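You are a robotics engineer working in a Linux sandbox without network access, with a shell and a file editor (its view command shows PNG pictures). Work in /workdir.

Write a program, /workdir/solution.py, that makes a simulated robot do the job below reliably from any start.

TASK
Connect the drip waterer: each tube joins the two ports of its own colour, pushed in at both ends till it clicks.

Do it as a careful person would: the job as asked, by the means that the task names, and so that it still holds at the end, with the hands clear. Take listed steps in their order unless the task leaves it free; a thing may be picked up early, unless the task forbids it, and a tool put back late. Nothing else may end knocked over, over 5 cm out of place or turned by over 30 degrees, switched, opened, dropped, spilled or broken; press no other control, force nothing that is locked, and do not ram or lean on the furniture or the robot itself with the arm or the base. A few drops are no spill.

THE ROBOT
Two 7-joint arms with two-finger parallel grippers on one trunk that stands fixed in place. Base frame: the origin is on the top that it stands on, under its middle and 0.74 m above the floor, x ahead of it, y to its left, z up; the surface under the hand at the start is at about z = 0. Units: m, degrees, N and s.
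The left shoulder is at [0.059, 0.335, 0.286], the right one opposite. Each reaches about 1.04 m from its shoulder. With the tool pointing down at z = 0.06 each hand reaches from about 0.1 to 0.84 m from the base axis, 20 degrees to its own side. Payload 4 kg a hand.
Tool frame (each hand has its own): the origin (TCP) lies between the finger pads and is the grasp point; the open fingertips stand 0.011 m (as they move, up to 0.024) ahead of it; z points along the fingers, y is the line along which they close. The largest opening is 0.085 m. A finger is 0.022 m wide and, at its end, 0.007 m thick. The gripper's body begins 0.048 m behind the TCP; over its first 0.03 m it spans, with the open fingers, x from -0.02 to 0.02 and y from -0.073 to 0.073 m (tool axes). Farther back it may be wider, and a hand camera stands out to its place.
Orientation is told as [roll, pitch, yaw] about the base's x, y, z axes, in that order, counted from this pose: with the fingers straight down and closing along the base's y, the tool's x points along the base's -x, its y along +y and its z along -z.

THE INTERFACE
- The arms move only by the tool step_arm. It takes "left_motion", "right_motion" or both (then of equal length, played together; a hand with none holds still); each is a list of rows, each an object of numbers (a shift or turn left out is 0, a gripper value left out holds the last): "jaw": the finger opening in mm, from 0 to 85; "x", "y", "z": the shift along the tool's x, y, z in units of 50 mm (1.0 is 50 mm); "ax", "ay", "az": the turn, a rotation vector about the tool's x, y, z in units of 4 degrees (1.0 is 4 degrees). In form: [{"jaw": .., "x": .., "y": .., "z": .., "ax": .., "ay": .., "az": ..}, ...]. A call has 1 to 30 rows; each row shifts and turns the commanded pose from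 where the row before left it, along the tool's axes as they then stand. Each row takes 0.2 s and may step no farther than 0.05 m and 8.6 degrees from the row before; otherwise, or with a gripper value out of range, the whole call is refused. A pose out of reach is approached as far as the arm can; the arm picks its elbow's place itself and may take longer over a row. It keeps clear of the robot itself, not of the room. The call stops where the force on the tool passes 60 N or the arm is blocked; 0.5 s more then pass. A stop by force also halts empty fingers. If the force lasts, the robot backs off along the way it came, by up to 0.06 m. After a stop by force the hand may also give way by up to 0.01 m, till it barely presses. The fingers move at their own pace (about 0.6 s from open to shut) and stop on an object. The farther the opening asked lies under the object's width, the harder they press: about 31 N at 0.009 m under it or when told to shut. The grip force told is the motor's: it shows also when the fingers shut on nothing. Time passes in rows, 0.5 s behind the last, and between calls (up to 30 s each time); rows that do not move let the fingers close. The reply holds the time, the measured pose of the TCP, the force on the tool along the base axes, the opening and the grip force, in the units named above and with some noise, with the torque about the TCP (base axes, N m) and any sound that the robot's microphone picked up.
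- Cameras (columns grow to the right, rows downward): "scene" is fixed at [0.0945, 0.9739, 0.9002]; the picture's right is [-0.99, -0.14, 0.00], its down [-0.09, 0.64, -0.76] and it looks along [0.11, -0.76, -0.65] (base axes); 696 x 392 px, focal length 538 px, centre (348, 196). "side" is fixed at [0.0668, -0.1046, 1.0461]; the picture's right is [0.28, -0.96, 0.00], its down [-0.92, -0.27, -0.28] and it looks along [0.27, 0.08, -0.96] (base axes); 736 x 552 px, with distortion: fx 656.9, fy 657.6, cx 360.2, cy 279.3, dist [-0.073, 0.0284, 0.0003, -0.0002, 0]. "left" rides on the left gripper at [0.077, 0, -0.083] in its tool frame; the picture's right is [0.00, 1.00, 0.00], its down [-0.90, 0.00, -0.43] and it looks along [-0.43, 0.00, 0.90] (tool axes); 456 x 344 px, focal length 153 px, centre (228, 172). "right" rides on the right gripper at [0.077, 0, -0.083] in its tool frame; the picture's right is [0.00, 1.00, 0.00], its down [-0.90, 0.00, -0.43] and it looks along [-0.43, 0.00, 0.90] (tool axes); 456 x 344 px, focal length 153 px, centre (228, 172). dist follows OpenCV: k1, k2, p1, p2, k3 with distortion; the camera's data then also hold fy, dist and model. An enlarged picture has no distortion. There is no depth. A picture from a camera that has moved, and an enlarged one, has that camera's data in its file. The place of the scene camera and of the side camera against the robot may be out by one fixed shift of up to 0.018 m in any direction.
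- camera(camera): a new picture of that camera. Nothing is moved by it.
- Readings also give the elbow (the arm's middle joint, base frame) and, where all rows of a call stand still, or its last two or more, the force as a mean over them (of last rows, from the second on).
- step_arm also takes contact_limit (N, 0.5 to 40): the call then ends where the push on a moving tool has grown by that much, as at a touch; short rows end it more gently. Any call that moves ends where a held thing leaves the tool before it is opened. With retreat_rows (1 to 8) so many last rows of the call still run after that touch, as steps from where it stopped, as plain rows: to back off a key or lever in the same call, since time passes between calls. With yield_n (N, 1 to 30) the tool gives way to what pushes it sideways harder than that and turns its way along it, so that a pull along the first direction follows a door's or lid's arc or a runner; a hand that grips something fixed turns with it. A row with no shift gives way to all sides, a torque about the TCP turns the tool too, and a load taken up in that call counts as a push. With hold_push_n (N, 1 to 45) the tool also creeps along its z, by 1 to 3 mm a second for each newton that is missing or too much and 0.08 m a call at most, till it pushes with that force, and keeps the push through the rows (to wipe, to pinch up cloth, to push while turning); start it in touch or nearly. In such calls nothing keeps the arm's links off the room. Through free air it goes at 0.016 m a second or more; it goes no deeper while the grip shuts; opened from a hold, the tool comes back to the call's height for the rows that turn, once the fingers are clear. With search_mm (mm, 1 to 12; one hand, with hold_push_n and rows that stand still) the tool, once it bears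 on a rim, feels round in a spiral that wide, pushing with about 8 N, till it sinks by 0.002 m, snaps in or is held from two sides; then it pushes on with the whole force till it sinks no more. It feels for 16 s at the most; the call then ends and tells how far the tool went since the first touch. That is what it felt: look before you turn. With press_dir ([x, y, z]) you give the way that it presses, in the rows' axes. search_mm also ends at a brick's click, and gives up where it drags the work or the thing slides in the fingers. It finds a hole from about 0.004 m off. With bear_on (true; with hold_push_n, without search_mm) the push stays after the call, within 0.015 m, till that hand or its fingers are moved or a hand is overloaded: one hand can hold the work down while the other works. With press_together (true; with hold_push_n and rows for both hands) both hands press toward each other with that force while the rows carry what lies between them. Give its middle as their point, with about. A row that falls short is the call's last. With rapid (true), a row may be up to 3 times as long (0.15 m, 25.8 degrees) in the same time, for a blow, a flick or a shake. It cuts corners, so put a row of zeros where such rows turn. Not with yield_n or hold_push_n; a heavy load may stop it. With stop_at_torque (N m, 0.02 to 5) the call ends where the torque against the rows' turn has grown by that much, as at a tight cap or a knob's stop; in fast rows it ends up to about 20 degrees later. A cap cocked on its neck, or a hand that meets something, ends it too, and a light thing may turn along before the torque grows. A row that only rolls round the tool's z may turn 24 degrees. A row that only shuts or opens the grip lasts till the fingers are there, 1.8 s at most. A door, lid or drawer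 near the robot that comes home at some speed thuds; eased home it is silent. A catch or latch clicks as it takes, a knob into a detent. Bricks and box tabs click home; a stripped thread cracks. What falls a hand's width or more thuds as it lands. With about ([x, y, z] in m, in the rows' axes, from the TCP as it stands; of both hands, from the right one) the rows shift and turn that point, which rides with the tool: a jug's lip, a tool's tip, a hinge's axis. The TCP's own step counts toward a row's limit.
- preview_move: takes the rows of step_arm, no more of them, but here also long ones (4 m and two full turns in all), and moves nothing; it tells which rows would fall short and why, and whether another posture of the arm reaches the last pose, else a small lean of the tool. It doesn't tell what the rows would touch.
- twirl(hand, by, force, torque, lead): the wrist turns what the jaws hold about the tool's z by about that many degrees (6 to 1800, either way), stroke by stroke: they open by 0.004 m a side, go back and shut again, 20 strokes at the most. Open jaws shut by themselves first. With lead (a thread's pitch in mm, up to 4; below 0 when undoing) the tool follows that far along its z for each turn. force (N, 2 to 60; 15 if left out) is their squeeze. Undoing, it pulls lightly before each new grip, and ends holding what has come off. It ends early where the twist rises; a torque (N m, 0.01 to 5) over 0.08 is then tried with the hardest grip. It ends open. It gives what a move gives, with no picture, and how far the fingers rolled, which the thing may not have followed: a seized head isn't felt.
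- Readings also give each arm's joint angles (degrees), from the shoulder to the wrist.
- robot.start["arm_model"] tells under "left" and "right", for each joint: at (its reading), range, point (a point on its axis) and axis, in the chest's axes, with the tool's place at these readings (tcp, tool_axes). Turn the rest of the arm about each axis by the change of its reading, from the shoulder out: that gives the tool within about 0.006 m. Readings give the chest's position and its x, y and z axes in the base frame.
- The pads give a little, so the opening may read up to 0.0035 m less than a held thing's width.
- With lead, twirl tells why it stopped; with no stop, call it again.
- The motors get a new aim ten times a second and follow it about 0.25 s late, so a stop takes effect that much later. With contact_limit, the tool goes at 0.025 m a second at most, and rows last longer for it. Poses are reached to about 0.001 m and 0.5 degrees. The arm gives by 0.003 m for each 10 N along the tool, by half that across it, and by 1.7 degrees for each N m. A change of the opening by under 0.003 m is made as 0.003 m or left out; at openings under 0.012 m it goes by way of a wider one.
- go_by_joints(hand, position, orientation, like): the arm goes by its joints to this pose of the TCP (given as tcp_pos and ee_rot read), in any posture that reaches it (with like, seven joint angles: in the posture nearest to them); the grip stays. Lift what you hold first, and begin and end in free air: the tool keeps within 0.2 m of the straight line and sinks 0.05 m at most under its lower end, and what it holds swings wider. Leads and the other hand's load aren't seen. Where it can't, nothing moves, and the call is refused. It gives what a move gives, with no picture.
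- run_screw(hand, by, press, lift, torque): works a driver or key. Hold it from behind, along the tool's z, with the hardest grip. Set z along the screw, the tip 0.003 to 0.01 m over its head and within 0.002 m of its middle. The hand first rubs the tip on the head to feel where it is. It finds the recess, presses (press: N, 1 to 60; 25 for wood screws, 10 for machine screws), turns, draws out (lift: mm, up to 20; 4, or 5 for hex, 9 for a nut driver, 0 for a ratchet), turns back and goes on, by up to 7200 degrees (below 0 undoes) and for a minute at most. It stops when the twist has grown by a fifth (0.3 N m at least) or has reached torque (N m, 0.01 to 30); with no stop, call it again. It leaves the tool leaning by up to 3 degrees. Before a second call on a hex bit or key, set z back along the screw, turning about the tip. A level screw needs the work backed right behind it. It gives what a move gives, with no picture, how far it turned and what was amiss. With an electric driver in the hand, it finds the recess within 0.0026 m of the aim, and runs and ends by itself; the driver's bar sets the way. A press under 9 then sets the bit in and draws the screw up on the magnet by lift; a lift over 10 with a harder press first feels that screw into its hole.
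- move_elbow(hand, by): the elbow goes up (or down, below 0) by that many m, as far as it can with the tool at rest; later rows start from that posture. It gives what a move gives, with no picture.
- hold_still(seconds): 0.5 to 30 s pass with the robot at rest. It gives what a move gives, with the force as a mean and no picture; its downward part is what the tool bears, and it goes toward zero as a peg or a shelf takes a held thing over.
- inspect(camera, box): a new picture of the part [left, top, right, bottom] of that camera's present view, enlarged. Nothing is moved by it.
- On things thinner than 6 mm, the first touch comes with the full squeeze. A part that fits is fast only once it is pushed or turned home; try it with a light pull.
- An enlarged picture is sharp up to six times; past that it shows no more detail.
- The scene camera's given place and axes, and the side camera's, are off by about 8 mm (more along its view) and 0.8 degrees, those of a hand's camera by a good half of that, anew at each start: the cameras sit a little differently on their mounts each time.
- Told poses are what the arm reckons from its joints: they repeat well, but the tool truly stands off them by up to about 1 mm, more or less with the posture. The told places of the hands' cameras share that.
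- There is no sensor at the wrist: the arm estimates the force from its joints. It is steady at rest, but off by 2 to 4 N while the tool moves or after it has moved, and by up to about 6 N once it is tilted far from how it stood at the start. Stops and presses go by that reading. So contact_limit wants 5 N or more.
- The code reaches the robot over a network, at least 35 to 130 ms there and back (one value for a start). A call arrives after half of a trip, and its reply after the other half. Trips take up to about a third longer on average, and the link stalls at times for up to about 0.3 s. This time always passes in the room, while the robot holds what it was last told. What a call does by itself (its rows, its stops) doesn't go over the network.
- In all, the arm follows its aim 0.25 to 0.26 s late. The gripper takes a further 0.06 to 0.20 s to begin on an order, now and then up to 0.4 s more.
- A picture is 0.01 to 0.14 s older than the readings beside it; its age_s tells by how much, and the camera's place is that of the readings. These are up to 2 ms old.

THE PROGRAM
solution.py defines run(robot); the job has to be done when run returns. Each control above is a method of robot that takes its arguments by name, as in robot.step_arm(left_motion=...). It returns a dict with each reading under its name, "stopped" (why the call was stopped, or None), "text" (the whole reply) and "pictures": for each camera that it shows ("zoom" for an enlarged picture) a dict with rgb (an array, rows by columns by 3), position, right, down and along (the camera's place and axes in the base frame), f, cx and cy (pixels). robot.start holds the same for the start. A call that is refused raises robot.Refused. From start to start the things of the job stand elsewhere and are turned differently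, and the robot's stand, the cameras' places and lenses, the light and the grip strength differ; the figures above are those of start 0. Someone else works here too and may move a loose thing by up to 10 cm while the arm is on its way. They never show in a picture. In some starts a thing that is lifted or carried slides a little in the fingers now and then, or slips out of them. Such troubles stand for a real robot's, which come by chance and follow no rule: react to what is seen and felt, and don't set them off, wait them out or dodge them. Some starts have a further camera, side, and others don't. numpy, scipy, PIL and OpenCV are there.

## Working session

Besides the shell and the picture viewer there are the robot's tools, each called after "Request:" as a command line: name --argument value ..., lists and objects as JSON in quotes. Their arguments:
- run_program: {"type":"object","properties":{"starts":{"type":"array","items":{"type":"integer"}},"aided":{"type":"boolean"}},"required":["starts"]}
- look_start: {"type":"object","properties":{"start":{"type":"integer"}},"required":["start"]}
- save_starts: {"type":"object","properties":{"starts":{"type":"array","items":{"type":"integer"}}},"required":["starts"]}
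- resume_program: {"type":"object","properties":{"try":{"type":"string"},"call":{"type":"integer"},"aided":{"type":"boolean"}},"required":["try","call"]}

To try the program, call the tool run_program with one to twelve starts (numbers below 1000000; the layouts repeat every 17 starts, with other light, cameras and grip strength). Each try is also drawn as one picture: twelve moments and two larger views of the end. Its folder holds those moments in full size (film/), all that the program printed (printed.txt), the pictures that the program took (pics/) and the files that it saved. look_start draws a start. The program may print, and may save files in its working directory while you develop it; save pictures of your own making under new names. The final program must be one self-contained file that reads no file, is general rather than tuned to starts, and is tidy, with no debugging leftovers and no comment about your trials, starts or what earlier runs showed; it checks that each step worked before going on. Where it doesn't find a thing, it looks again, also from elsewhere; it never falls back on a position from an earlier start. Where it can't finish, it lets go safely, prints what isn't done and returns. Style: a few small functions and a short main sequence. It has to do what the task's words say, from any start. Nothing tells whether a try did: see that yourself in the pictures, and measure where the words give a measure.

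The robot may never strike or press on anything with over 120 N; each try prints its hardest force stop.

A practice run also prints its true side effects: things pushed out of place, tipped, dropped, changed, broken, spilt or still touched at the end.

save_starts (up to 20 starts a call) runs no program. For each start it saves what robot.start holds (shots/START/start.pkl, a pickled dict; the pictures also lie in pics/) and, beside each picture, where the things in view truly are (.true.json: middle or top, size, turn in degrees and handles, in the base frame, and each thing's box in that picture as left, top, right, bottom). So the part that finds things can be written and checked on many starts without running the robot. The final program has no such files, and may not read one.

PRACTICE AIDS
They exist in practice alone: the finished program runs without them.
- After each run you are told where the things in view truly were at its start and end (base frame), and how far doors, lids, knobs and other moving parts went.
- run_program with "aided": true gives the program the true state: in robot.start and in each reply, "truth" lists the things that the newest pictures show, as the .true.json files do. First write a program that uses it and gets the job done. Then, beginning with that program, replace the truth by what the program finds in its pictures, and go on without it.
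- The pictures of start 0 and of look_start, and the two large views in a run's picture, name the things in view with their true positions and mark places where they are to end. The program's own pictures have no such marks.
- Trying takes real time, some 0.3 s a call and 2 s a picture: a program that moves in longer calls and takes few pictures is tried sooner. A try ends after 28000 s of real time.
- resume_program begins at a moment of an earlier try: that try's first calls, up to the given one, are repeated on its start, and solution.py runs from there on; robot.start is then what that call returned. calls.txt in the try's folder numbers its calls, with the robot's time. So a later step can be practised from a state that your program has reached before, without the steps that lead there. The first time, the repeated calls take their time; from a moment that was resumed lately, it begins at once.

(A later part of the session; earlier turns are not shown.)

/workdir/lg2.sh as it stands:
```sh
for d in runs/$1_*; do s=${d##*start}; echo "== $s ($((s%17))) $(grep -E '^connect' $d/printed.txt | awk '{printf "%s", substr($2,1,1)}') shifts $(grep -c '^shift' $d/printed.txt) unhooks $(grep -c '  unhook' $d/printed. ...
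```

Request:
run_program --starts '[340,341,342,343,344,345,346,348,350,351,352,354]'

```text
start 340: the program ran to its end; ended at 799 s after 553 calls; force stops 0; side effects: none; picture: runs/063_start340/film.png
truly, at the start (base frame, m): red tube middle [0.183, 0.018, 0.003]; red coupler middle [0.209, 0.297, 0.007], turned -7.0 degrees; red coupler middle [0.157, -0.26, 0.007], turned -7.0 degrees; blue tube middle [0.265, -0.01, 0.003]; blue coupler middle [0.286, 0.239, 0.007], turned -7.0 degrees; blue coupler middle [0.244, -0.258, 0.007], turned -7.0 degrees; green tube middle [0.349, -0.223, 0.004]; green coupler middle [0.324, -0.04, 0.007], turned 6.0 degrees; green coupler middle [0.375, -0.406, 0.007], turned 6.0 degrees; yellow tube middle [0.407, -0.216, 0.004]; yellow coupler middle [0.365, -0.067, 0.007], turned 15.0 degrees; yellow coupler middle [0.449, -0.365, 0.007], turned 15.0 degrees; white tube middle [0.346, 0.234, 0.004]; white coupler middle [0.293, 0.368, 0.007], turned 20.0 degrees; white coupler middle [0.398, 0.099, 0.007], turned 20.0 degrees; silver dragon planter middle [0.558, -0.276, 0.077], turned -78.0 degrees
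truly, at the end (base frame, m): red tube middle [0.356, 0.133, 0.013]; red coupler middle [0.454, 0.343, 0.036], turned -78.0 degrees; red coupler middle [0.469, -0.055, 0.036], turned 15.0 degrees; blue tube middle [0.357, 0.113, 0.017]; blue coupler middle [0.471, 0.265, 0.036], turned -79.0 degrees; blue coupler middle [0.469, -0.015, 0.036], turned 12.0 degrees; green tube middle [0.405, -0.223, 0.025]; green coupler middle [0.469, -0.095, 0.036], turned -170.0 degrees; green coupler middle [0.492, -0.331, 0.036], turned -75.0 degrees; yellow tube middle [0.397, -0.208, 0.02]; yellow coupler middle [0.47, -0.135, 0.036], turned -112.0 degrees; yellow coupler middle [0.475, -0.253, 0.036], turned -71.0 degrees; white tube middle [0.41, 0.087, 0.027]; white coupler middle [0.496, 0.151, 0.036], turned 81.0 degrees; white coupler middle [0.469, 0.025, 0.036], turned 18.0 degrees
                                                                                                                                                                                                                                                                                                                                                                                                                                                                                                                                                                                                                                                                                                                                                                                                                                                                                                                                                                                                                                                                                                                                                                                                                                                                                                                                                                                                                                                                                                                                                                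                                                                                                                                                                                                                                                                                                                                                                                                                                                                                                                                                                                                                                                                                                                                                                                                                                                                                                                                                                                         
Every tube has clicked home at both ends.

start 341: the program ran to its end; ended at 1031 s after 696 calls; force stops 0; side effects: none; picture: runs/063_start341/film.png
truly, at the start (base frame, m): red tube middle [0.222, -0.002, 0.003]; red coupler middle [0.22, 0.277, 0.007], turned -2.0 degrees; red coupler middle [0.224, -0.282, 0.007], turned -2.0 degrees; blue tube middle [0.314, 0.079, 0.005]; blue coupler middle [0.286, 0.325, 0.007], turned -9.0 degrees; blue coupler middle [0.412, -0.14, 0.008], turned 134.0 degrees; green tube middle [0.305, -0.12, 0.004]; green coupler middle [0.336, 0.062, 0.007], turned -7.0 degrees; green coupler middle [0.275, -0.302, 0.007], turned -9.0 degrees; yellow tube middle [0.359, -0.189, 0.004]; yellow coupler middle [0.369, -0.035, 0.007], turned -17.0 degrees; yellow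 coupler middle [0.348, -0.343, 0.007], turned -7.0 degrees; white tube middle [0.368, 0.257, 0.004]; white coupler middle [0.357, 0.401, 0.007], turned 3.0 degrees; white coupler middle [0.378, 0.113, 0.007], turned 3.0 degrees; water canister middle [0.593, 0.15, 0.083], turned -87.0 degrees
truly, at the end (base frame, m): red tube middle [0.362, 0.14, 0.013]; red coupler middle [0.461, 0.35, 0.036], turned -79.0 degrees; red coupler middle [0.469, -0.055, 0.036], turned 50.0 degrees; blue tube middle [0.36, 0.122, 0.016]; blue coupler middle [0.477, 0.271, 0.036], turned 113.0 degrees; blue coupler middle [0.469, -0.015, 0.035], turned 25.0 degrees; green tube middle [0.362, -0.195, 0.021]; green coupler middle [0.469, -0.095, 0.036], turned -23.0 degrees; green coupler middle [0.415, -0.314, 0.036], turned -107.0 degrees; yellow tube middle [0.374, -0.18, 0.021]; yellow coupler middle [0.469, -0.135, 0.035], turned 177.0 degrees; yellow coupler middle [0.439, -0.237, 0.036], turned -104.0 degrees; white tube middle [0.395, 0.077, 0.025]; white coupler middle [0.467, 0.144, 0.036], turned -88.0 degrees; white coupler middle [0.469, 0.025, 0.036], turned 15.0 degrees
                                                                                                                                                                                                                                                                                                                                                                                                                                                                                                                                                                                                                                                                                                                                                                                                                                                                                                                                                                                                                                                                                                                                                                                                                                                         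                                                                                                                                                                                                                                                                                                                                                                                                                                                                                                                                                                                                                                                                                                                                                                                                                                                                                                                                                                                                                                                                                                                                                                                                                                                                                                
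Every tube has clicked home at both ends.

start 342: the program ran to its end; ended at 1030 s after 677 calls; force stops 0; side effects: none; picture: runs/063_start342/film.png
truly, at the start (base frame, m): red tube middle [0.286, 0.124, 0.003]; red coupler middle [0.341, 0.398, 0.007], turned -13.0 degrees; red coupler middle [0.231, -0.15, 0.007], turned -13.0 degrees; blue tube middle [0.414, -0.04, 0.003]; blue coupler middle [0.418, 0.209, 0.007], turned -3.0 degrees; blue coupler middle [0.409, -0.29, 0.007], turned -3.0 degrees; green tube middle [0.443, -0.046, 0.004]; green coupler middle [0.43, 0.138, 0.007], turned 3.0 degrees; green coupler middle [0.457, -0.23, 0.007], turned 3.0 degrees; yellow tube middle [0.378, -0.216, 0.004]; yellow coupler middle [0.375, -0.061, 0.007], turned 0.0 degrees; yellow coupler middle [0.382, -0.37, 0.007], turned 0.0 degrees; white tube middle [0.383, 0.171, 0.004]; white coupler middle [0.379, 0.315, 0.007], turned 0.0 degrees; white coupler middle [0.386, 0.027, 0.007], turned 0.0 degrees; silver dragon planter middle [0.629, -0.247, 0.077], turned -103.0 degrees
truly, at the end (base frame, m): red tube middle [0.363, 0.144, 0.017]; red coupler middle [0.461, 0.355, 0.036], turned 104.0 degrees; red coupler middle [0.469, -0.055, 0.035], turned 14.0 degrees; blue tube middle [0.363, 0.115, 0.02]; blue coupler middle [0.465, 0.275, 0.036], turned -9.0 degrees; blue coupler middle [0.469, -0.015, 0.036], turned -75.0 degrees; green tube middle [0.435, -0.217, 0.021]; green coupler middle [0.469, -0.095, 0.036], turned -81.0 degrees; green coupler middle [0.553, -0.307, 0.036], turned -85.0 degrees; yellow tube middle [0.438, -0.205, 0.024]; yellow coupler middle [0.469, -0.135, 0.036], turned -4.0 degrees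; yellow coupler middle [0.55, -0.227, 0.036], turned -75.0 degrees; white tube middle [0.405, 0.092, 0.025]; white coupler middle [0.482, 0.159, 0.035], turned -104.0 degrees; white coupler middle [0.469, 0.025, 0.036], turned 28.0 degrees
                                                                                                                                                                                                                                                                                                                                                                                                                                                                                                                                                                                                                                                                                                                                                                                                                                                                                                                                                                                                                                                                                                                                                                                                                                                                                                                                                                                                                                                                                                                                                                                                                                                                                                                                                                                                                                                                                                                                                                                                                                                                                                                                                                                                                                               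                                                                                                                                                                                                                                                                                                          
Every tube has clicked home at both ends.

start 343: the program ran to its end; ended at 802 s after 522 calls; force stops 0; side effects: none; picture: runs/063_start343/film.png
truly, at the start (base frame, m): red tube middle [0.218, 0.072, 0.003]; red coupler middle [0.229, 0.352, 0.007], turned -4.0 degrees; red coupler middle [0.207, -0.207, 0.007], turned -4.0 degrees; blue tube middle [0.287, 0.074, 0.003]; blue coupler middle [0.287, 0.324, 0.007], turned -2.0 degrees; blue coupler middle [0.287, -0.175, 0.007], turned -2.0 degrees; green tube middle [0.326, -0.155, 0.004]; green coupler middle [0.319, 0.029, 0.007], turned 8.0 degrees; green coupler middle [0.337, -0.339, 0.007], turned 3.0 degrees; yellow tube middle [0.342, -0.202, 0.006]; yellow coupler middle [0.297, -0.055, 0.008], turned 98.0 degrees; yellow coupler middle [0.381, -0.351, 0.007], turned 11.0 degrees; white tube middle [0.342, 0.243, 0.004]; white coupler middle [0.32, 0.386, 0.007], turned 8.0 degrees; white coupler middle [0.364, 0.1, 0.007], turned 7.0 degrees; water canister middle [0.614, 0.133, 0.083], turned -90.0 degrees
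truly, at the end (base frame, m): red tube middle [0.394, 0.133, 0.014]; red coupler middle [0.534, 0.332, 0.036], turned -80.0 degrees; red coupler middle [0.469, -0.055, 0.036], turned 3.0 degrees; blue tube middle [0.405, 0.127, 0.016]; blue coupler middle [0.56, 0.256, 0.036], turned 107.0 degrees; blue coupler middle [0.469, -0.015, 0.036], turned -144.0 degrees; green tube middle [0.387, -0.207, 0.017]; green coupler middle [0.469, -0.095, 0.036], turned -173.0 degrees; green coupler middle [0.465, -0.32, 0.036], turned -91.0 degrees; yellow tube middle [0.395, -0.193, 0.022]; yellow coupler middle [0.469, -0.135, 0.035], turned 151.0 degrees; yellow coupler middle [0.48, -0.241, 0.036], turned -91.0 degrees; white tube middle [0.405, 0.077, 0.025]; white coupler middle [0.488, 0.133, 0.035], turned -105.0 degrees; white coupler middle [0.469, 0.025, 0.036], turned -73.0 degrees
                                                                                                                                                                                                                                                                                                                                                                                                                                                                                                                                                                                                                                                                                                                                                                                                                                                                                                                                                                                                                                                                                                                                                                                                                                                                                                                                                                                                                                                                                                                                                             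                                                                                                                                                                                                                                                                                                                                                                                                                                                                                                                                                                                                                                                                                                                                                                                                                                                                                                                                                                                            
Every tube has clicked home at both ends.

start 344: the program ran to its end; ended at 1045 s after 692 calls; force stops 0; side effects: none; picture: runs/063_start344/film.png
truly, at the start (base frame, m): red tube middle [0.235, -0.008, 0.003]; red coupler middle [0.217, 0.271, 0.007], turned 2.0 degrees; red coupler middle [0.252, -0.287, 0.007], turned 1.0 degrees; blue tube middle [0.395, 0.083, 0.006]; blue coupler middle [0.329, 0.317, 0.008], turned 117.0 degrees; blue coupler middle [0.447, -0.156, 0.008], turned 112.0 degrees; green tube middle [0.347, -0.22, 0.004]; green coupler middle [0.305, -0.041, 0.007], turned 12.0 degrees; green coupler middle [0.391, -0.4, 0.007], turned 12.0 degrees; yellow tube middle [0.412, -0.128, 0.004]; yellow coupler middle [0.417, 0.026, 0.007], turned 1.0 degrees; yellow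 coupler middle [0.408, -0.282, 0.007], turned -1.0 degrees; white tube middle [0.366, 0.242, 0.004]; white coupler middle [0.384, 0.383, 0.007], turned 0.0 degrees; white coupler middle [0.335, 0.102, 0.007], turned -9.0 degrees; water canister middle [0.554, 0.139, 0.083], turned -95.0 degrees
truly, at the end (base frame, m): red tube middle [0.336, 0.133, 0.017]; red coupler middle [0.409, 0.351, 0.036], turned -73.0 degrees; red coupler middle [0.469, -0.055, 0.036], turned 26.0 degrees; blue tube middle [0.342, 0.108, 0.014]; blue coupler middle [0.431, 0.274, 0.036], turned -168.0 degrees; blue coupler middle [0.469, -0.015, 0.036], turned 11.0 degrees; green tube middle [0.392, -0.217, 0.023]; green coupler middle [0.469, -0.095, 0.036], turned -93.0 degrees; green coupler middle [0.468, -0.333, 0.036], turned -89.0 degrees; yellow tube middle [0.391, -0.203, 0.022]; yellow coupler middle [0.469, -0.135, 0.035], turned 178.0 degrees; yellow coupler middle [0.468, -0.253, 0.036], turned -90.0 degrees; white tube middle [0.379, 0.079, 0.024]; white coupler middle [0.429, 0.151, 0.036], turned -99.0 degrees; white coupler middle [0.469, 0.025, 0.036], turned 80.0 degrees
                                                                                                                                                                                                                                                                                                                                                                                                                                                                                                                                                                                                                                                                                                                                                                                                                                                                                                                                                                                                                                                                                                                                                                                                                                                    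                                                                                                                                                                                                                                                                                                                                                                                                                                                                                                                                                                                                                                                                                                                                                                                                                                                                                                                                                                                                                                                                                                                                                                                                                                                                                                     
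Every tube has clicked home at both ends.

start 345: the program ran to its end; ended at 949 s after 674 calls; force stops 0; side effects: none; picture: runs/063_start345/film.png
truly, at the start (base frame, m): red tube middle [0.205, -0.037, 0.003]; red coupler middle [0.195, 0.243, 0.007], turned 0.0 degrees; red coupler middle [0.215, -0.316, 0.007], turned 0.0 degrees; blue tube middle [0.296, -0.095, 0.003]; blue coupler middle [0.317, 0.154, 0.007], turned -7.0 degrees; blue coupler middle [0.275, -0.344, 0.007], turned -7.0 degrees; green tube middle [0.418, -0.192, 0.004]; green coupler middle [0.428, -0.007, 0.007], turned -4.0 degrees; green coupler middle [0.41, -0.376, 0.007], turned -4.0 degrees; yellow tube middle [0.344, -0.208, 0.004]; yellow coupler middle [0.359, -0.055, 0.007], turned -7.0 degrees; yellow coupler middle [0.328, -0.362, 0.007], turned -7.0 degrees; white tube middle [0.404, 0.254, 0.004]; white coupler middle [0.372, 0.395, 0.007], turned 11.0 degrees; white coupler middle [0.434, 0.113, 0.007], turned 11.0 degrees; water canister middle [0.61, 0.143, 0.083], turned -91.0 degrees
truly, at the end (base frame, m): red tube middle [0.345, 0.143, 0.016]; red coupler middle [0.419, 0.352, 0.036], turned 104.0 degrees; red coupler middle [0.469, -0.055, 0.035], turned -76.0 degrees; blue tube middle [0.337, 0.112, 0.013]; blue coupler middle [0.413, 0.272, 0.036], turned -98.0 degrees; blue coupler middle [0.469, -0.015, 0.036], turned 91.0 degrees; green tube middle [0.377, -0.196, 0.018]; green coupler middle [0.469, -0.095, 0.036], turned -173.0 degrees; green coupler middle [0.453, -0.306, 0.036], turned -102.0 degrees; yellow tube middle [0.39, -0.183, 0.025]; yellow coupler middle [0.469, -0.135, 0.036], turned -169.0 degrees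; yellow coupler middle [0.473, -0.229, 0.036], turned -109.0 degrees; white tube middle [0.404, 0.083, 0.024]; white coupler middle [0.485, 0.146, 0.036], turned -101.0 degrees; white coupler middle [0.469, 0.025, 0.035], turned -4.0 degrees
                                                                                                                                                                                                                                                                                                                                                                                                                                                                                                                                                                                                                                                                                                                                                                                                                                                                                                                                                                                                                                                                                                                                                                                                                                                                                                                                                                                                                                                                                                                                                                                                                                                                                                                                                                                                                                                                                                                                                                                                                                                                                                                                                                                                                                             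                                                                                                                                                                                                                                                                                                            
Every tube has clicked home at both ends.

start 346: the program ran to its end; ended at 837 s after 556 calls; force stops 0; side effects: none; picture: runs/063_start346/film.png
truly, at the start (base frame, m): red tube middle [0.193, 0.015, 0.003]; red coupler middle [0.201, 0.294, 0.007], turned -4.0 degrees; red coupler middle [0.185, -0.264, 0.007], turned -4.0 degrees; blue tube middle [0.293, 0.112, 0.003]; blue coupler middle [0.328, 0.359, 0.007], turned -10.0 degrees; blue coupler middle [0.257, -0.135, 0.007], turned -10.0 degrees; green tube middle [0.332, -0.193, 0.004]; green coupler middle [0.338, -0.008, 0.007], turned -3.0 degrees; green coupler middle [0.326, -0.377, 0.007], turned -3.0 degrees; yellow tube middle [0.437, -0.133, 0.004]; yellow coupler middle [0.422, 0.021, 0.007], turned 4.0 degrees; yellow coupler middle [0.452, -0.286, 0.007], turned 4.0 degrees; white tube middle [0.405, 0.074, 0.004]; white coupler middle [0.41, 0.218, 0.007], turned -3.0 degrees; white coupler middle [0.399, -0.07, 0.007], turned -4.0 degrees; water canister middle [0.573, 0.144, 0.083], turned -94.0 degrees
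truly, at the end (base frame, m): red tube middle [0.372, 0.144, 0.018]; red coupler middle [0.482, 0.35, 0.036], turned -88.0 degrees; red coupler middle [0.469, -0.055, 0.036], turned 80.0 degrees; blue tube middle [0.367, 0.128, 0.014]; blue coupler middle [0.488, 0.27, 0.036], turned 96.0 degrees; blue coupler middle [0.469, -0.015, 0.036], turned -136.0 degrees; green tube middle [0.39, -0.214, 0.021]; green coupler middle [0.469, -0.095, 0.036], turned -114.0 degrees; green coupler middle [0.467, -0.325, 0.036], turned -90.0 degrees; yellow tube middle [0.437, -0.133, 0.004]; yellow coupler middle [0.423, 0.021, 0.007], turned 3.0 degrees; yellow coupler middle [0.452, -0.286, 0.007], turned 4.0 degrees; white tube middle [0.388, 0.082, 0.025]; white coupler middle [0.448, 0.152, 0.036], turned -97.0 degrees; white coupler middle [0.469, 0.025, 0.036], turned -90.0 degrees
                                                                                                                                                                                                                                                                                                                                                                                                                                                                                                                                                                                                                                                                                                                                                                                                                                                                                                                                                                                                                                                                                                                                                                                                                                                                                                                                                                                                                                                                                                                                                                   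                                                                                                                                                                                                                                                                                                                                                                                                                                                                                                                                                                                                                                                                                                                                                                                                                                                                                                                 
Not done: the yellow tube is not plugged into the pump; the yellow tube is not plugged into the right planter.

start 348: the program ran to its end; ended at 1383 s after 935 calls; force stops 0; side effects: none; picture: runs/063_start348/film.png
truly, at the start (base frame, m): red tube middle [0.278, 0.136, 0.003]; red coupler middle [0.225, 0.41, 0.007], turned 12.0 degrees; red coupler middle [0.296, -0.142, 0.007], turned -8.0 degrees; blue tube middle [0.262, -0.067, 0.003]; blue coupler middle [0.262, 0.182, 0.007], turned -2.0 degrees; blue coupler middle [0.262, -0.317, 0.007], turned -2.0 degrees; green tube middle [0.381, -0.145, 0.004]; green coupler middle [0.318, 0.028, 0.007], turned 21.0 degrees; green coupler middle [0.445, -0.317, 0.007], turned 22.0 degrees; yellow tube middle [0.365, -0.189, 0.006]; yellow coupler middle [0.408, -0.041, 0.008], turned 68.0 degrees; yellow coupler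 middle [0.348, -0.342, 0.007], turned -7.0 degrees; white tube middle [0.395, 0.09, 0.004]; white coupler middle [0.36, 0.23, 0.007], turned 9.0 degrees; white coupler middle [0.43, -0.051, 0.007], turned 7.0 degrees; water canister middle [0.601, 0.134, 0.083], turned -94.0 degrees
truly, at the end (base frame, m): red tube middle [0.368, 0.13, 0.013]; red coupler middle [0.482, 0.341, 0.036], turned -68.0 degrees; red coupler middle [0.468, -0.054, 0.036], turned 4.0 degrees; blue tube middle [0.379, 0.117, 0.019]; blue coupler middle [0.514, 0.268, 0.036], turned 117.0 degrees; blue coupler middle [0.469, -0.015, 0.036], turned 91.0 degrees; green tube middle [0.404, -0.215, 0.018]; green coupler middle [0.469, -0.095, 0.035], turned 168.0 degrees; green coupler middle [0.497, -0.322, 0.036], turned -90.0 degrees; yellow tube middle [0.408, -0.201, 0.024]; yellow coupler middle [0.469, -0.135, 0.036], turned -178.0 degrees; yellow coupler middle [0.502, -0.242, 0.036], turned -89.0 degrees; white tube middle [0.401, 0.076, 0.023]; white coupler middle [0.475, 0.142, 0.036], turned -97.0 degrees; white coupler middle [0.469, 0.025, 0.036], turned -89.0 degrees
                                                                                                                                                                                                                                                                                                                                                                                                                                                                                                                                                                                                                                                                                                                                                                                                                                                                                                                                                                                                                                                                                                                                                                                                                                                                 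                                                                                                                                                                                                                                                                                                                                                                                                                                                                                                                                                                                                                                                                                                                                                                                                                                                                                                                                                                                                                                                                                                                                                                                                                                                                                        
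Every tube has clicked home at both ends.

start 350: the program ran to its end; ended at 1187 s after 763 calls; force stops 1, the hardest at 60 N; side effects: none; picture: runs/063_start350/film.png
truly, at the start (base frame, m): red tube middle [0.254, 0.12, 0.003]; red coupler middle [0.245, 0.399, 0.007], turned 0.0 degrees; red coupler middle [0.263, -0.16, 0.007], turned 0.0 degrees; blue tube middle [0.293, 0.045, 0.003]; blue coupler middle [0.29, 0.295, 0.007], turned -1.0 degrees; blue coupler middle [0.295, -0.204, 0.007], turned -2.0 degrees; green tube middle [0.374, -0.111, 0.004]; green coupler middle [0.43, 0.065, 0.007], turned -19.0 degrees; green coupler middle [0.318, -0.287, 0.007], turned -20.0 degrees; yellow tube middle [0.386, -0.242, 0.004]; yellow coupler middle [0.364, -0.089, 0.008], turned 97.0 degrees; yellow coupler middle [0.407, -0.395, 0.007], turned 6.0 degrees; white tube middle [0.364, 0.156, 0.004]; white coupler middle [0.348, 0.299, 0.007], turned 5.0 degrees; white coupler middle [0.378, 0.012, 0.007], turned 5.0 degrees; silver dragon planter middle [0.588, -0.269, 0.077], turned -89.0 degrees
truly, at the end (base frame, m): red tube middle [0.384, 0.138, 0.025]; red coupler middle [0.47, 0.361, 0.036], turned -108.0 degrees; red coupler middle [0.469, -0.055, 0.036], turned -9.0 degrees; blue tube middle [0.363, 0.13, 0.014]; blue coupler middle [0.476, 0.281, 0.036], turned 102.0 degrees; blue coupler middle [0.469, -0.015, 0.036], turned -14.0 degrees; green tube middle [0.412, -0.215, 0.022]; green coupler middle [0.469, -0.095, 0.036], turned -92.0 degrees; green coupler middle [0.513, -0.311, 0.036], turned -90.0 degrees; yellow tube middle [0.413, -0.198, 0.022]; yellow coupler middle [0.469, -0.135, 0.036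], turned -164.0 degrees; yellow coupler middle [0.511, -0.231, 0.036], turned -77.0 degrees; white tube middle [0.4, 0.101, 0.028]; white coupler middle [0.474, 0.158, 0.036], turned 77.0 degrees; white coupler middle [0.469, 0.025, 0.036], turned 90.0 degrees
                                                                                                                                                                                                                                                                                                                                                                                                                                                                                                                                                                                                                                                                                                                                                                                                                                                                                                                                                                                                                                                                                                                                                                                                                                                                                                                                                                                                                                                                                                                                                                                                                                                                                                                                                                                                                                                                                                                                                                                                                                                                                                                                                                                                                          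                                                                                                                                                                                                                                                                                                                               
Every tube has clicked home at both ends.

start 351: the program ran to its end; ended at 908 s after 604 calls; force stops 0; side effects: none; picture: runs/063_start351/film.png
truly, at the start (base frame, m): red tube middle [0.209, 0.078, 0.003]; red coupler middle [0.182, 0.356, 0.007], turned 4.0 degrees; red coupler middle [0.236, -0.2, 0.007], turned 3.0 degrees; blue tube middle [0.371, 0.011, 0.003]; blue coupler middle [0.327, 0.257, 0.007], turned 8.0 degrees; blue coupler middle [0.415, -0.234, 0.007], turned 8.0 degrees; green tube middle [0.43, -0.236, 0.004]; green coupler middle [0.409, -0.053, 0.007], turned 5.0 degrees; green coupler middle [0.451, -0.42, 0.007], turned 5.0 degrees; yellow tube middle [0.46, -0.077, 0.004]; yellow coupler middle [0.438, 0.076, 0.007], turned 7.0 degrees; yellow coupler middle [0.482, -0.23, 0.007], turned 7.0 degrees; white tube middle [0.364, 0.243, 0.004]; white coupler middle [0.353, 0.387, 0.007], turned 3.0 degrees; white coupler middle [0.374, 0.099, 0.007], turned 3.0 degrees; silver dragon planter middle [0.582, -0.281, 0.077], turned -97.0 degrees
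truly, at the end (base frame, m): red tube middle [0.368, 0.147, 0.016]; red coupler middle [0.469, 0.353, 0.035], turned 123.0 degrees; red coupler middle [0.469, -0.055, 0.036], turned 6.0 degrees; blue tube middle [0.36, 0.131, 0.013]; blue coupler middle [0.469, 0.273, 0.036], turned -95.0 degrees; blue coupler middle [0.469, -0.015, 0.036], turned -1.0 degrees; green tube middle [0.405, -0.21, 0.017]; green coupler middle [0.469, -0.095, 0.036], turned -101.0 degrees; green coupler middle [0.502, -0.312, 0.036], turned -94.0 degrees; yellow tube middle [0.413, -0.198, 0.023]; yellow coupler middle [0.469, -0.135, 0.036], turned -156.0 degrees; yellow coupler middle [0.511, -0.233, 0.036], turned -87.0 degrees; white tube middle [0.411, 0.086, 0.024]; white coupler middle [0.498, 0.149, 0.035], turned -175.0 degrees; white coupler middle [0.469, 0.025, 0.035], turned 87.0 degrees
                                                                                                                                                                                                                                                                                                                                                                                                                                                                                                                                                                                                                                                                                                                                                                                                                                                                                                                                                                                                                                                                                                                                                                                                                                                                                                                                                                                                                                                                                                                                                              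                                                                                                                                                                                                                                                                                                                                                                                                                                                                                                                                                                                                                                                                                                                                                                                                                                                                                                                                                                                           
Every tube has clicked home at both ends.

start 352: the program ran to its end; ended at 1052 s after 757 calls; force stops 0; side effects: none; picture: runs/063_start352/film.png
truly, at the start (base frame, m): red tube middle [0.249, 0.138, 0.004]; red coupler middle [0.246, 0.416, 0.007], turned 4.0 degrees; red coupler middle [0.261, -0.138, 0.007], turned 30.0 degrees; blue tube middle [0.252, -0.029, 0.003]; blue coupler middle [0.287, 0.213, 0.007], turned 1.0 degrees; blue coupler middle [0.215, -0.27, 0.007], turned -2.0 degrees; green tube middle [0.376, -0.071, 0.004]; green coupler middle [0.338, 0.109, 0.007], turned 8.0 degrees; green coupler middle [0.417, -0.251, 0.007], turned 10.0 degrees; yellow tube middle [0.341, -0.188, 0.004]; yellow coupler middle [0.276, -0.05, 0.007], turned 31.0 degrees; yellow coupler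 middle [0.375, -0.338, 0.007], turned 3.0 degrees; white tube middle [0.373, 0.227, 0.004]; white coupler middle [0.349, 0.37, 0.007], turned 8.0 degrees; white coupler middle [0.396, 0.085, 0.007], turned 8.0 degrees; silver dragon planter middle [0.573, -0.288, 0.077], turned -92.0 degrees
truly, at the end (base frame, m): red tube middle [0.382, 0.152, 0.012]; red coupler middle [0.49, 0.36, 0.036], turned -94.0 degrees; red coupler middle [0.469, -0.055, 0.035], turned -7.0 degrees; blue tube middle [0.372, 0.131, 0.014]; blue coupler middle [0.494, 0.28, 0.036], turned 180.0 degrees; blue coupler middle [0.469, -0.015, 0.035], turned 4.0 degrees; green tube middle [0.405, -0.218, 0.022]; green coupler middle [0.469, -0.095, 0.035], turned -153.0 degrees; green coupler middle [0.496, -0.326, 0.036], turned -89.0 degrees; yellow tube middle [0.406, -0.202, 0.023]; yellow coupler middle [0.469, -0.135, 0.036], turned -49.0 degrees; yellow coupler middle [0.499, -0.246, 0.036], turned -87.0 degrees; white tube middle [0.392, 0.093, 0.025]; white coupler middle [0.455, 0.158, 0.036], turned -106.0 degrees; white coupler middle [0.469, 0.025, 0.036], turned 89.0 degrees
                                                                                                                                                                                                                                                                                                                                                                                                                                                                                                                                                                                                                                                                                                                                                                                                                                                                                                                                                                                                                                                                                                                                                                                                                                                          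                                                                                                                                                                                                                                                                                                                                                                                                                                                                                                                                                                                                                                                                                                                                                                                                                                                                                                                                                                                                                                                                                                                                                                                                                                                                                               
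Every tube has clicked home at both ends.

start 354: the program ran to its end; ended at 842 s after 622 calls; force stops 0; side effects: none; picture: runs/063_start354/film.png
truly, at the start (base frame, m): red tube middle [0.233, -0.074, 0.003]; red coupler middle [0.228, 0.206, 0.007], turned -1.0 degrees; red coupler middle [0.239, -0.353, 0.007], turned -1.0 degrees; blue tube middle [0.358, 0.051, 0.005]; blue coupler middle [0.307, 0.295, 0.007], turned 4.0 degrees; blue coupler middle [0.435, -0.185, 0.008], turned 116.0 degrees; green tube middle [0.287, -0.077, 0.004]; green coupler middle [0.318, 0.104, 0.007], turned -11.0 degrees; green coupler middle [0.256, -0.259, 0.007], turned -11.0 degrees; yellow tube middle [0.371, -0.204, 0.004]; yellow coupler middle [0.423, -0.059, 0.007], turned -31.0 degrees; yellow coupler middle [0.32, -0.35, 0.007], turned -23.0 degrees; white tube middle [0.434, 0.264, 0.004]; white coupler middle [0.413, 0.407, 0.007], turned 7.0 degrees; white coupler middle [0.454, 0.121, 0.007], turned 7.0 degrees; water canister middle [0.596, 0.158, 0.083], turned -89.0 degrees
truly, at the end (base frame, m): red tube middle [0.376, 0.129, 0.013]; red coupler middle [0.474, 0.348, 0.036], turned -79.0 degrees; red coupler middle [0.469, -0.055, 0.036], turned 38.0 degrees; blue tube middle [0.368, 0.114, 0.015]; blue coupler middle [0.488, 0.27, 0.036], turned 110.0 degrees; blue coupler middle [0.469, -0.015, 0.036], turned 4.0 degrees; green tube middle [0.387, -0.212, 0.023]; green coupler middle [0.469, -0.095, 0.036], turned -141.0 degrees; green coupler middle [0.465, -0.32, 0.036], turned -83.0 degrees; yellow tube middle [0.388, -0.195, 0.019]; yellow coupler middle [0.469, -0.135, 0.036], turned -105.0 degrees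; yellow coupler middle [0.464, -0.24, 0.036], turned -85.0 degrees; white tube middle [0.414, 0.201, 0.014]; white coupler middle [0.47, 0.156, 0.036], turned -89.0 degrees; white coupler middle [0.47, 0.16, 0.01], turned -175.0 degrees
                                                                                                                                                                                                                                                                                                                                                                                                                                                                                                                                                                                                                                                                                                                                                                                                                                                                                                                                                                                                                                                                                                                                                                                                                                                                                                                                                                                                                                                                                                                                                                                                                                                                                                                                                                                                                                                                                                                                                                                                                                                                                                                                                                                                                                                  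                                                                                                                                                                                                                                                                                          
Not done: the white tube is not plugged into the pump.
```

```bash
cd /workdir; ls; wc -l p1.py p2.py p3.py; sh lg2.sh 063 | head -150
```

```text
build.sh
core.py
core2.py
dbg.py
e1_tmp.py
ed.py
final.sh
lg.sh
lg2.sh
lib0.py
main_t.py
mont.py
p1.py
p2.py
p3.py
pics
runs
shots
sm.sh
solution.py
start0
t_16.py
t_a.py
t_again.py
t_cal.py
t_cal2.py
t_calls.py
t_cast.py
t_click.py
t_col.py
t_cont.py
t_corner.py
t_crowd.py
t_dim.py
t_ends.py
t_flip.py
t_hold.py
t_hold2.py
t_hop.py
t_jump.py
t_lay.py
t_leaf.py
t_lint.py
t_lone.py
t_lone2.py
t_map.py
t_mend.py
t_mirror.py
t_mis.py
t_open.py
t_ord3.py
t_order.py
t_order2.py
t_pano.py
t_pics.py
t_pl.py
t_plan.py
t_push.py
t_reach.py
t_relay.py
t_rim.py
t_ring.py
t_state.py
t_stress.py
t_sur.py
t_svc.py
t_top.py
t_veil.py
t_wb.py
t_yaw.py
tmp
tools_geo.py
tools_io.py
tools_kin.py
tools_montage.py
tools_run.py
  519 p1.py
  174 p2.py
  770 p3.py
 1463 total
== 340 (0) rrbbyywwwgg shifts 2 unhooks 2 
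1 Setback: the coupler has got away from between the fingers
== 341 (1) rrwwggybby shifts 7 unhooks 4 
== 342 (2) bbbggwwwrryyw shifts 3 unhooks 5 
1 Setback: the coupler has got away from between the fingers
1 Setback: the fingers met something on their way down
1 Setback: the coupler does not sit well in the fingers
== 343 (3) wwyyggbbrr shifts 2 unhooks 1 
== 344 (4) bbbggrrwwwwwyy shifts 6 unhooks 4 
3 Setback: the coupler has got away from between the fingers
1 Setback: the coupler does not sit well in the fingers
== 345 (5) yybbrrwwgggg shifts 3 unhooks 0 
1    NO unhook green [ 0.4286 -0.0093] 88
1 Setback: the right arm found no way: it found no way there; nothing moved
2 Setback: the coupler does not lie as it seemed to
== 346 (6) bbwwwggrr shifts 4 unhooks 2 Not done: the yellow tube is not plugged into the pump; the yellow tube is not plugged into the right planter.
1 Setback: the coupler does not sit well in the fingers
== 348 (8) bbwwwrryygg shifts 11 unhooks 5 
1 Setback: the coupler does not sit well in the fingers
2 Setback: the fingers met something on their way down
== 350 (10) ggbbywwrrryw shifts 7 unhooks 2 
1 Setback: the fingers shut to 12.7 mm
1 Setback: the fingers met something as they shut
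1 Setback: the coupler has got away from between the fingers
== 351 (11) wwbbyyggrr shifts 4 unhooks 2 
1 Setback: the fingers met something on their way down
== 352 (12) yyywwrrggbb shifts 6 unhooks 4 
1 Setback: the coupler has got away from between the fingers
1 Setback: the fingers shut to 2.3 mm
1 Setback: the fingers met something on their way down
== 354 (14) yybbrrggw shifts 3 unhooks 2 Not done: the white tube is not plugged into the pump.
2 Setback: the tube does not lie as it seemed to
```

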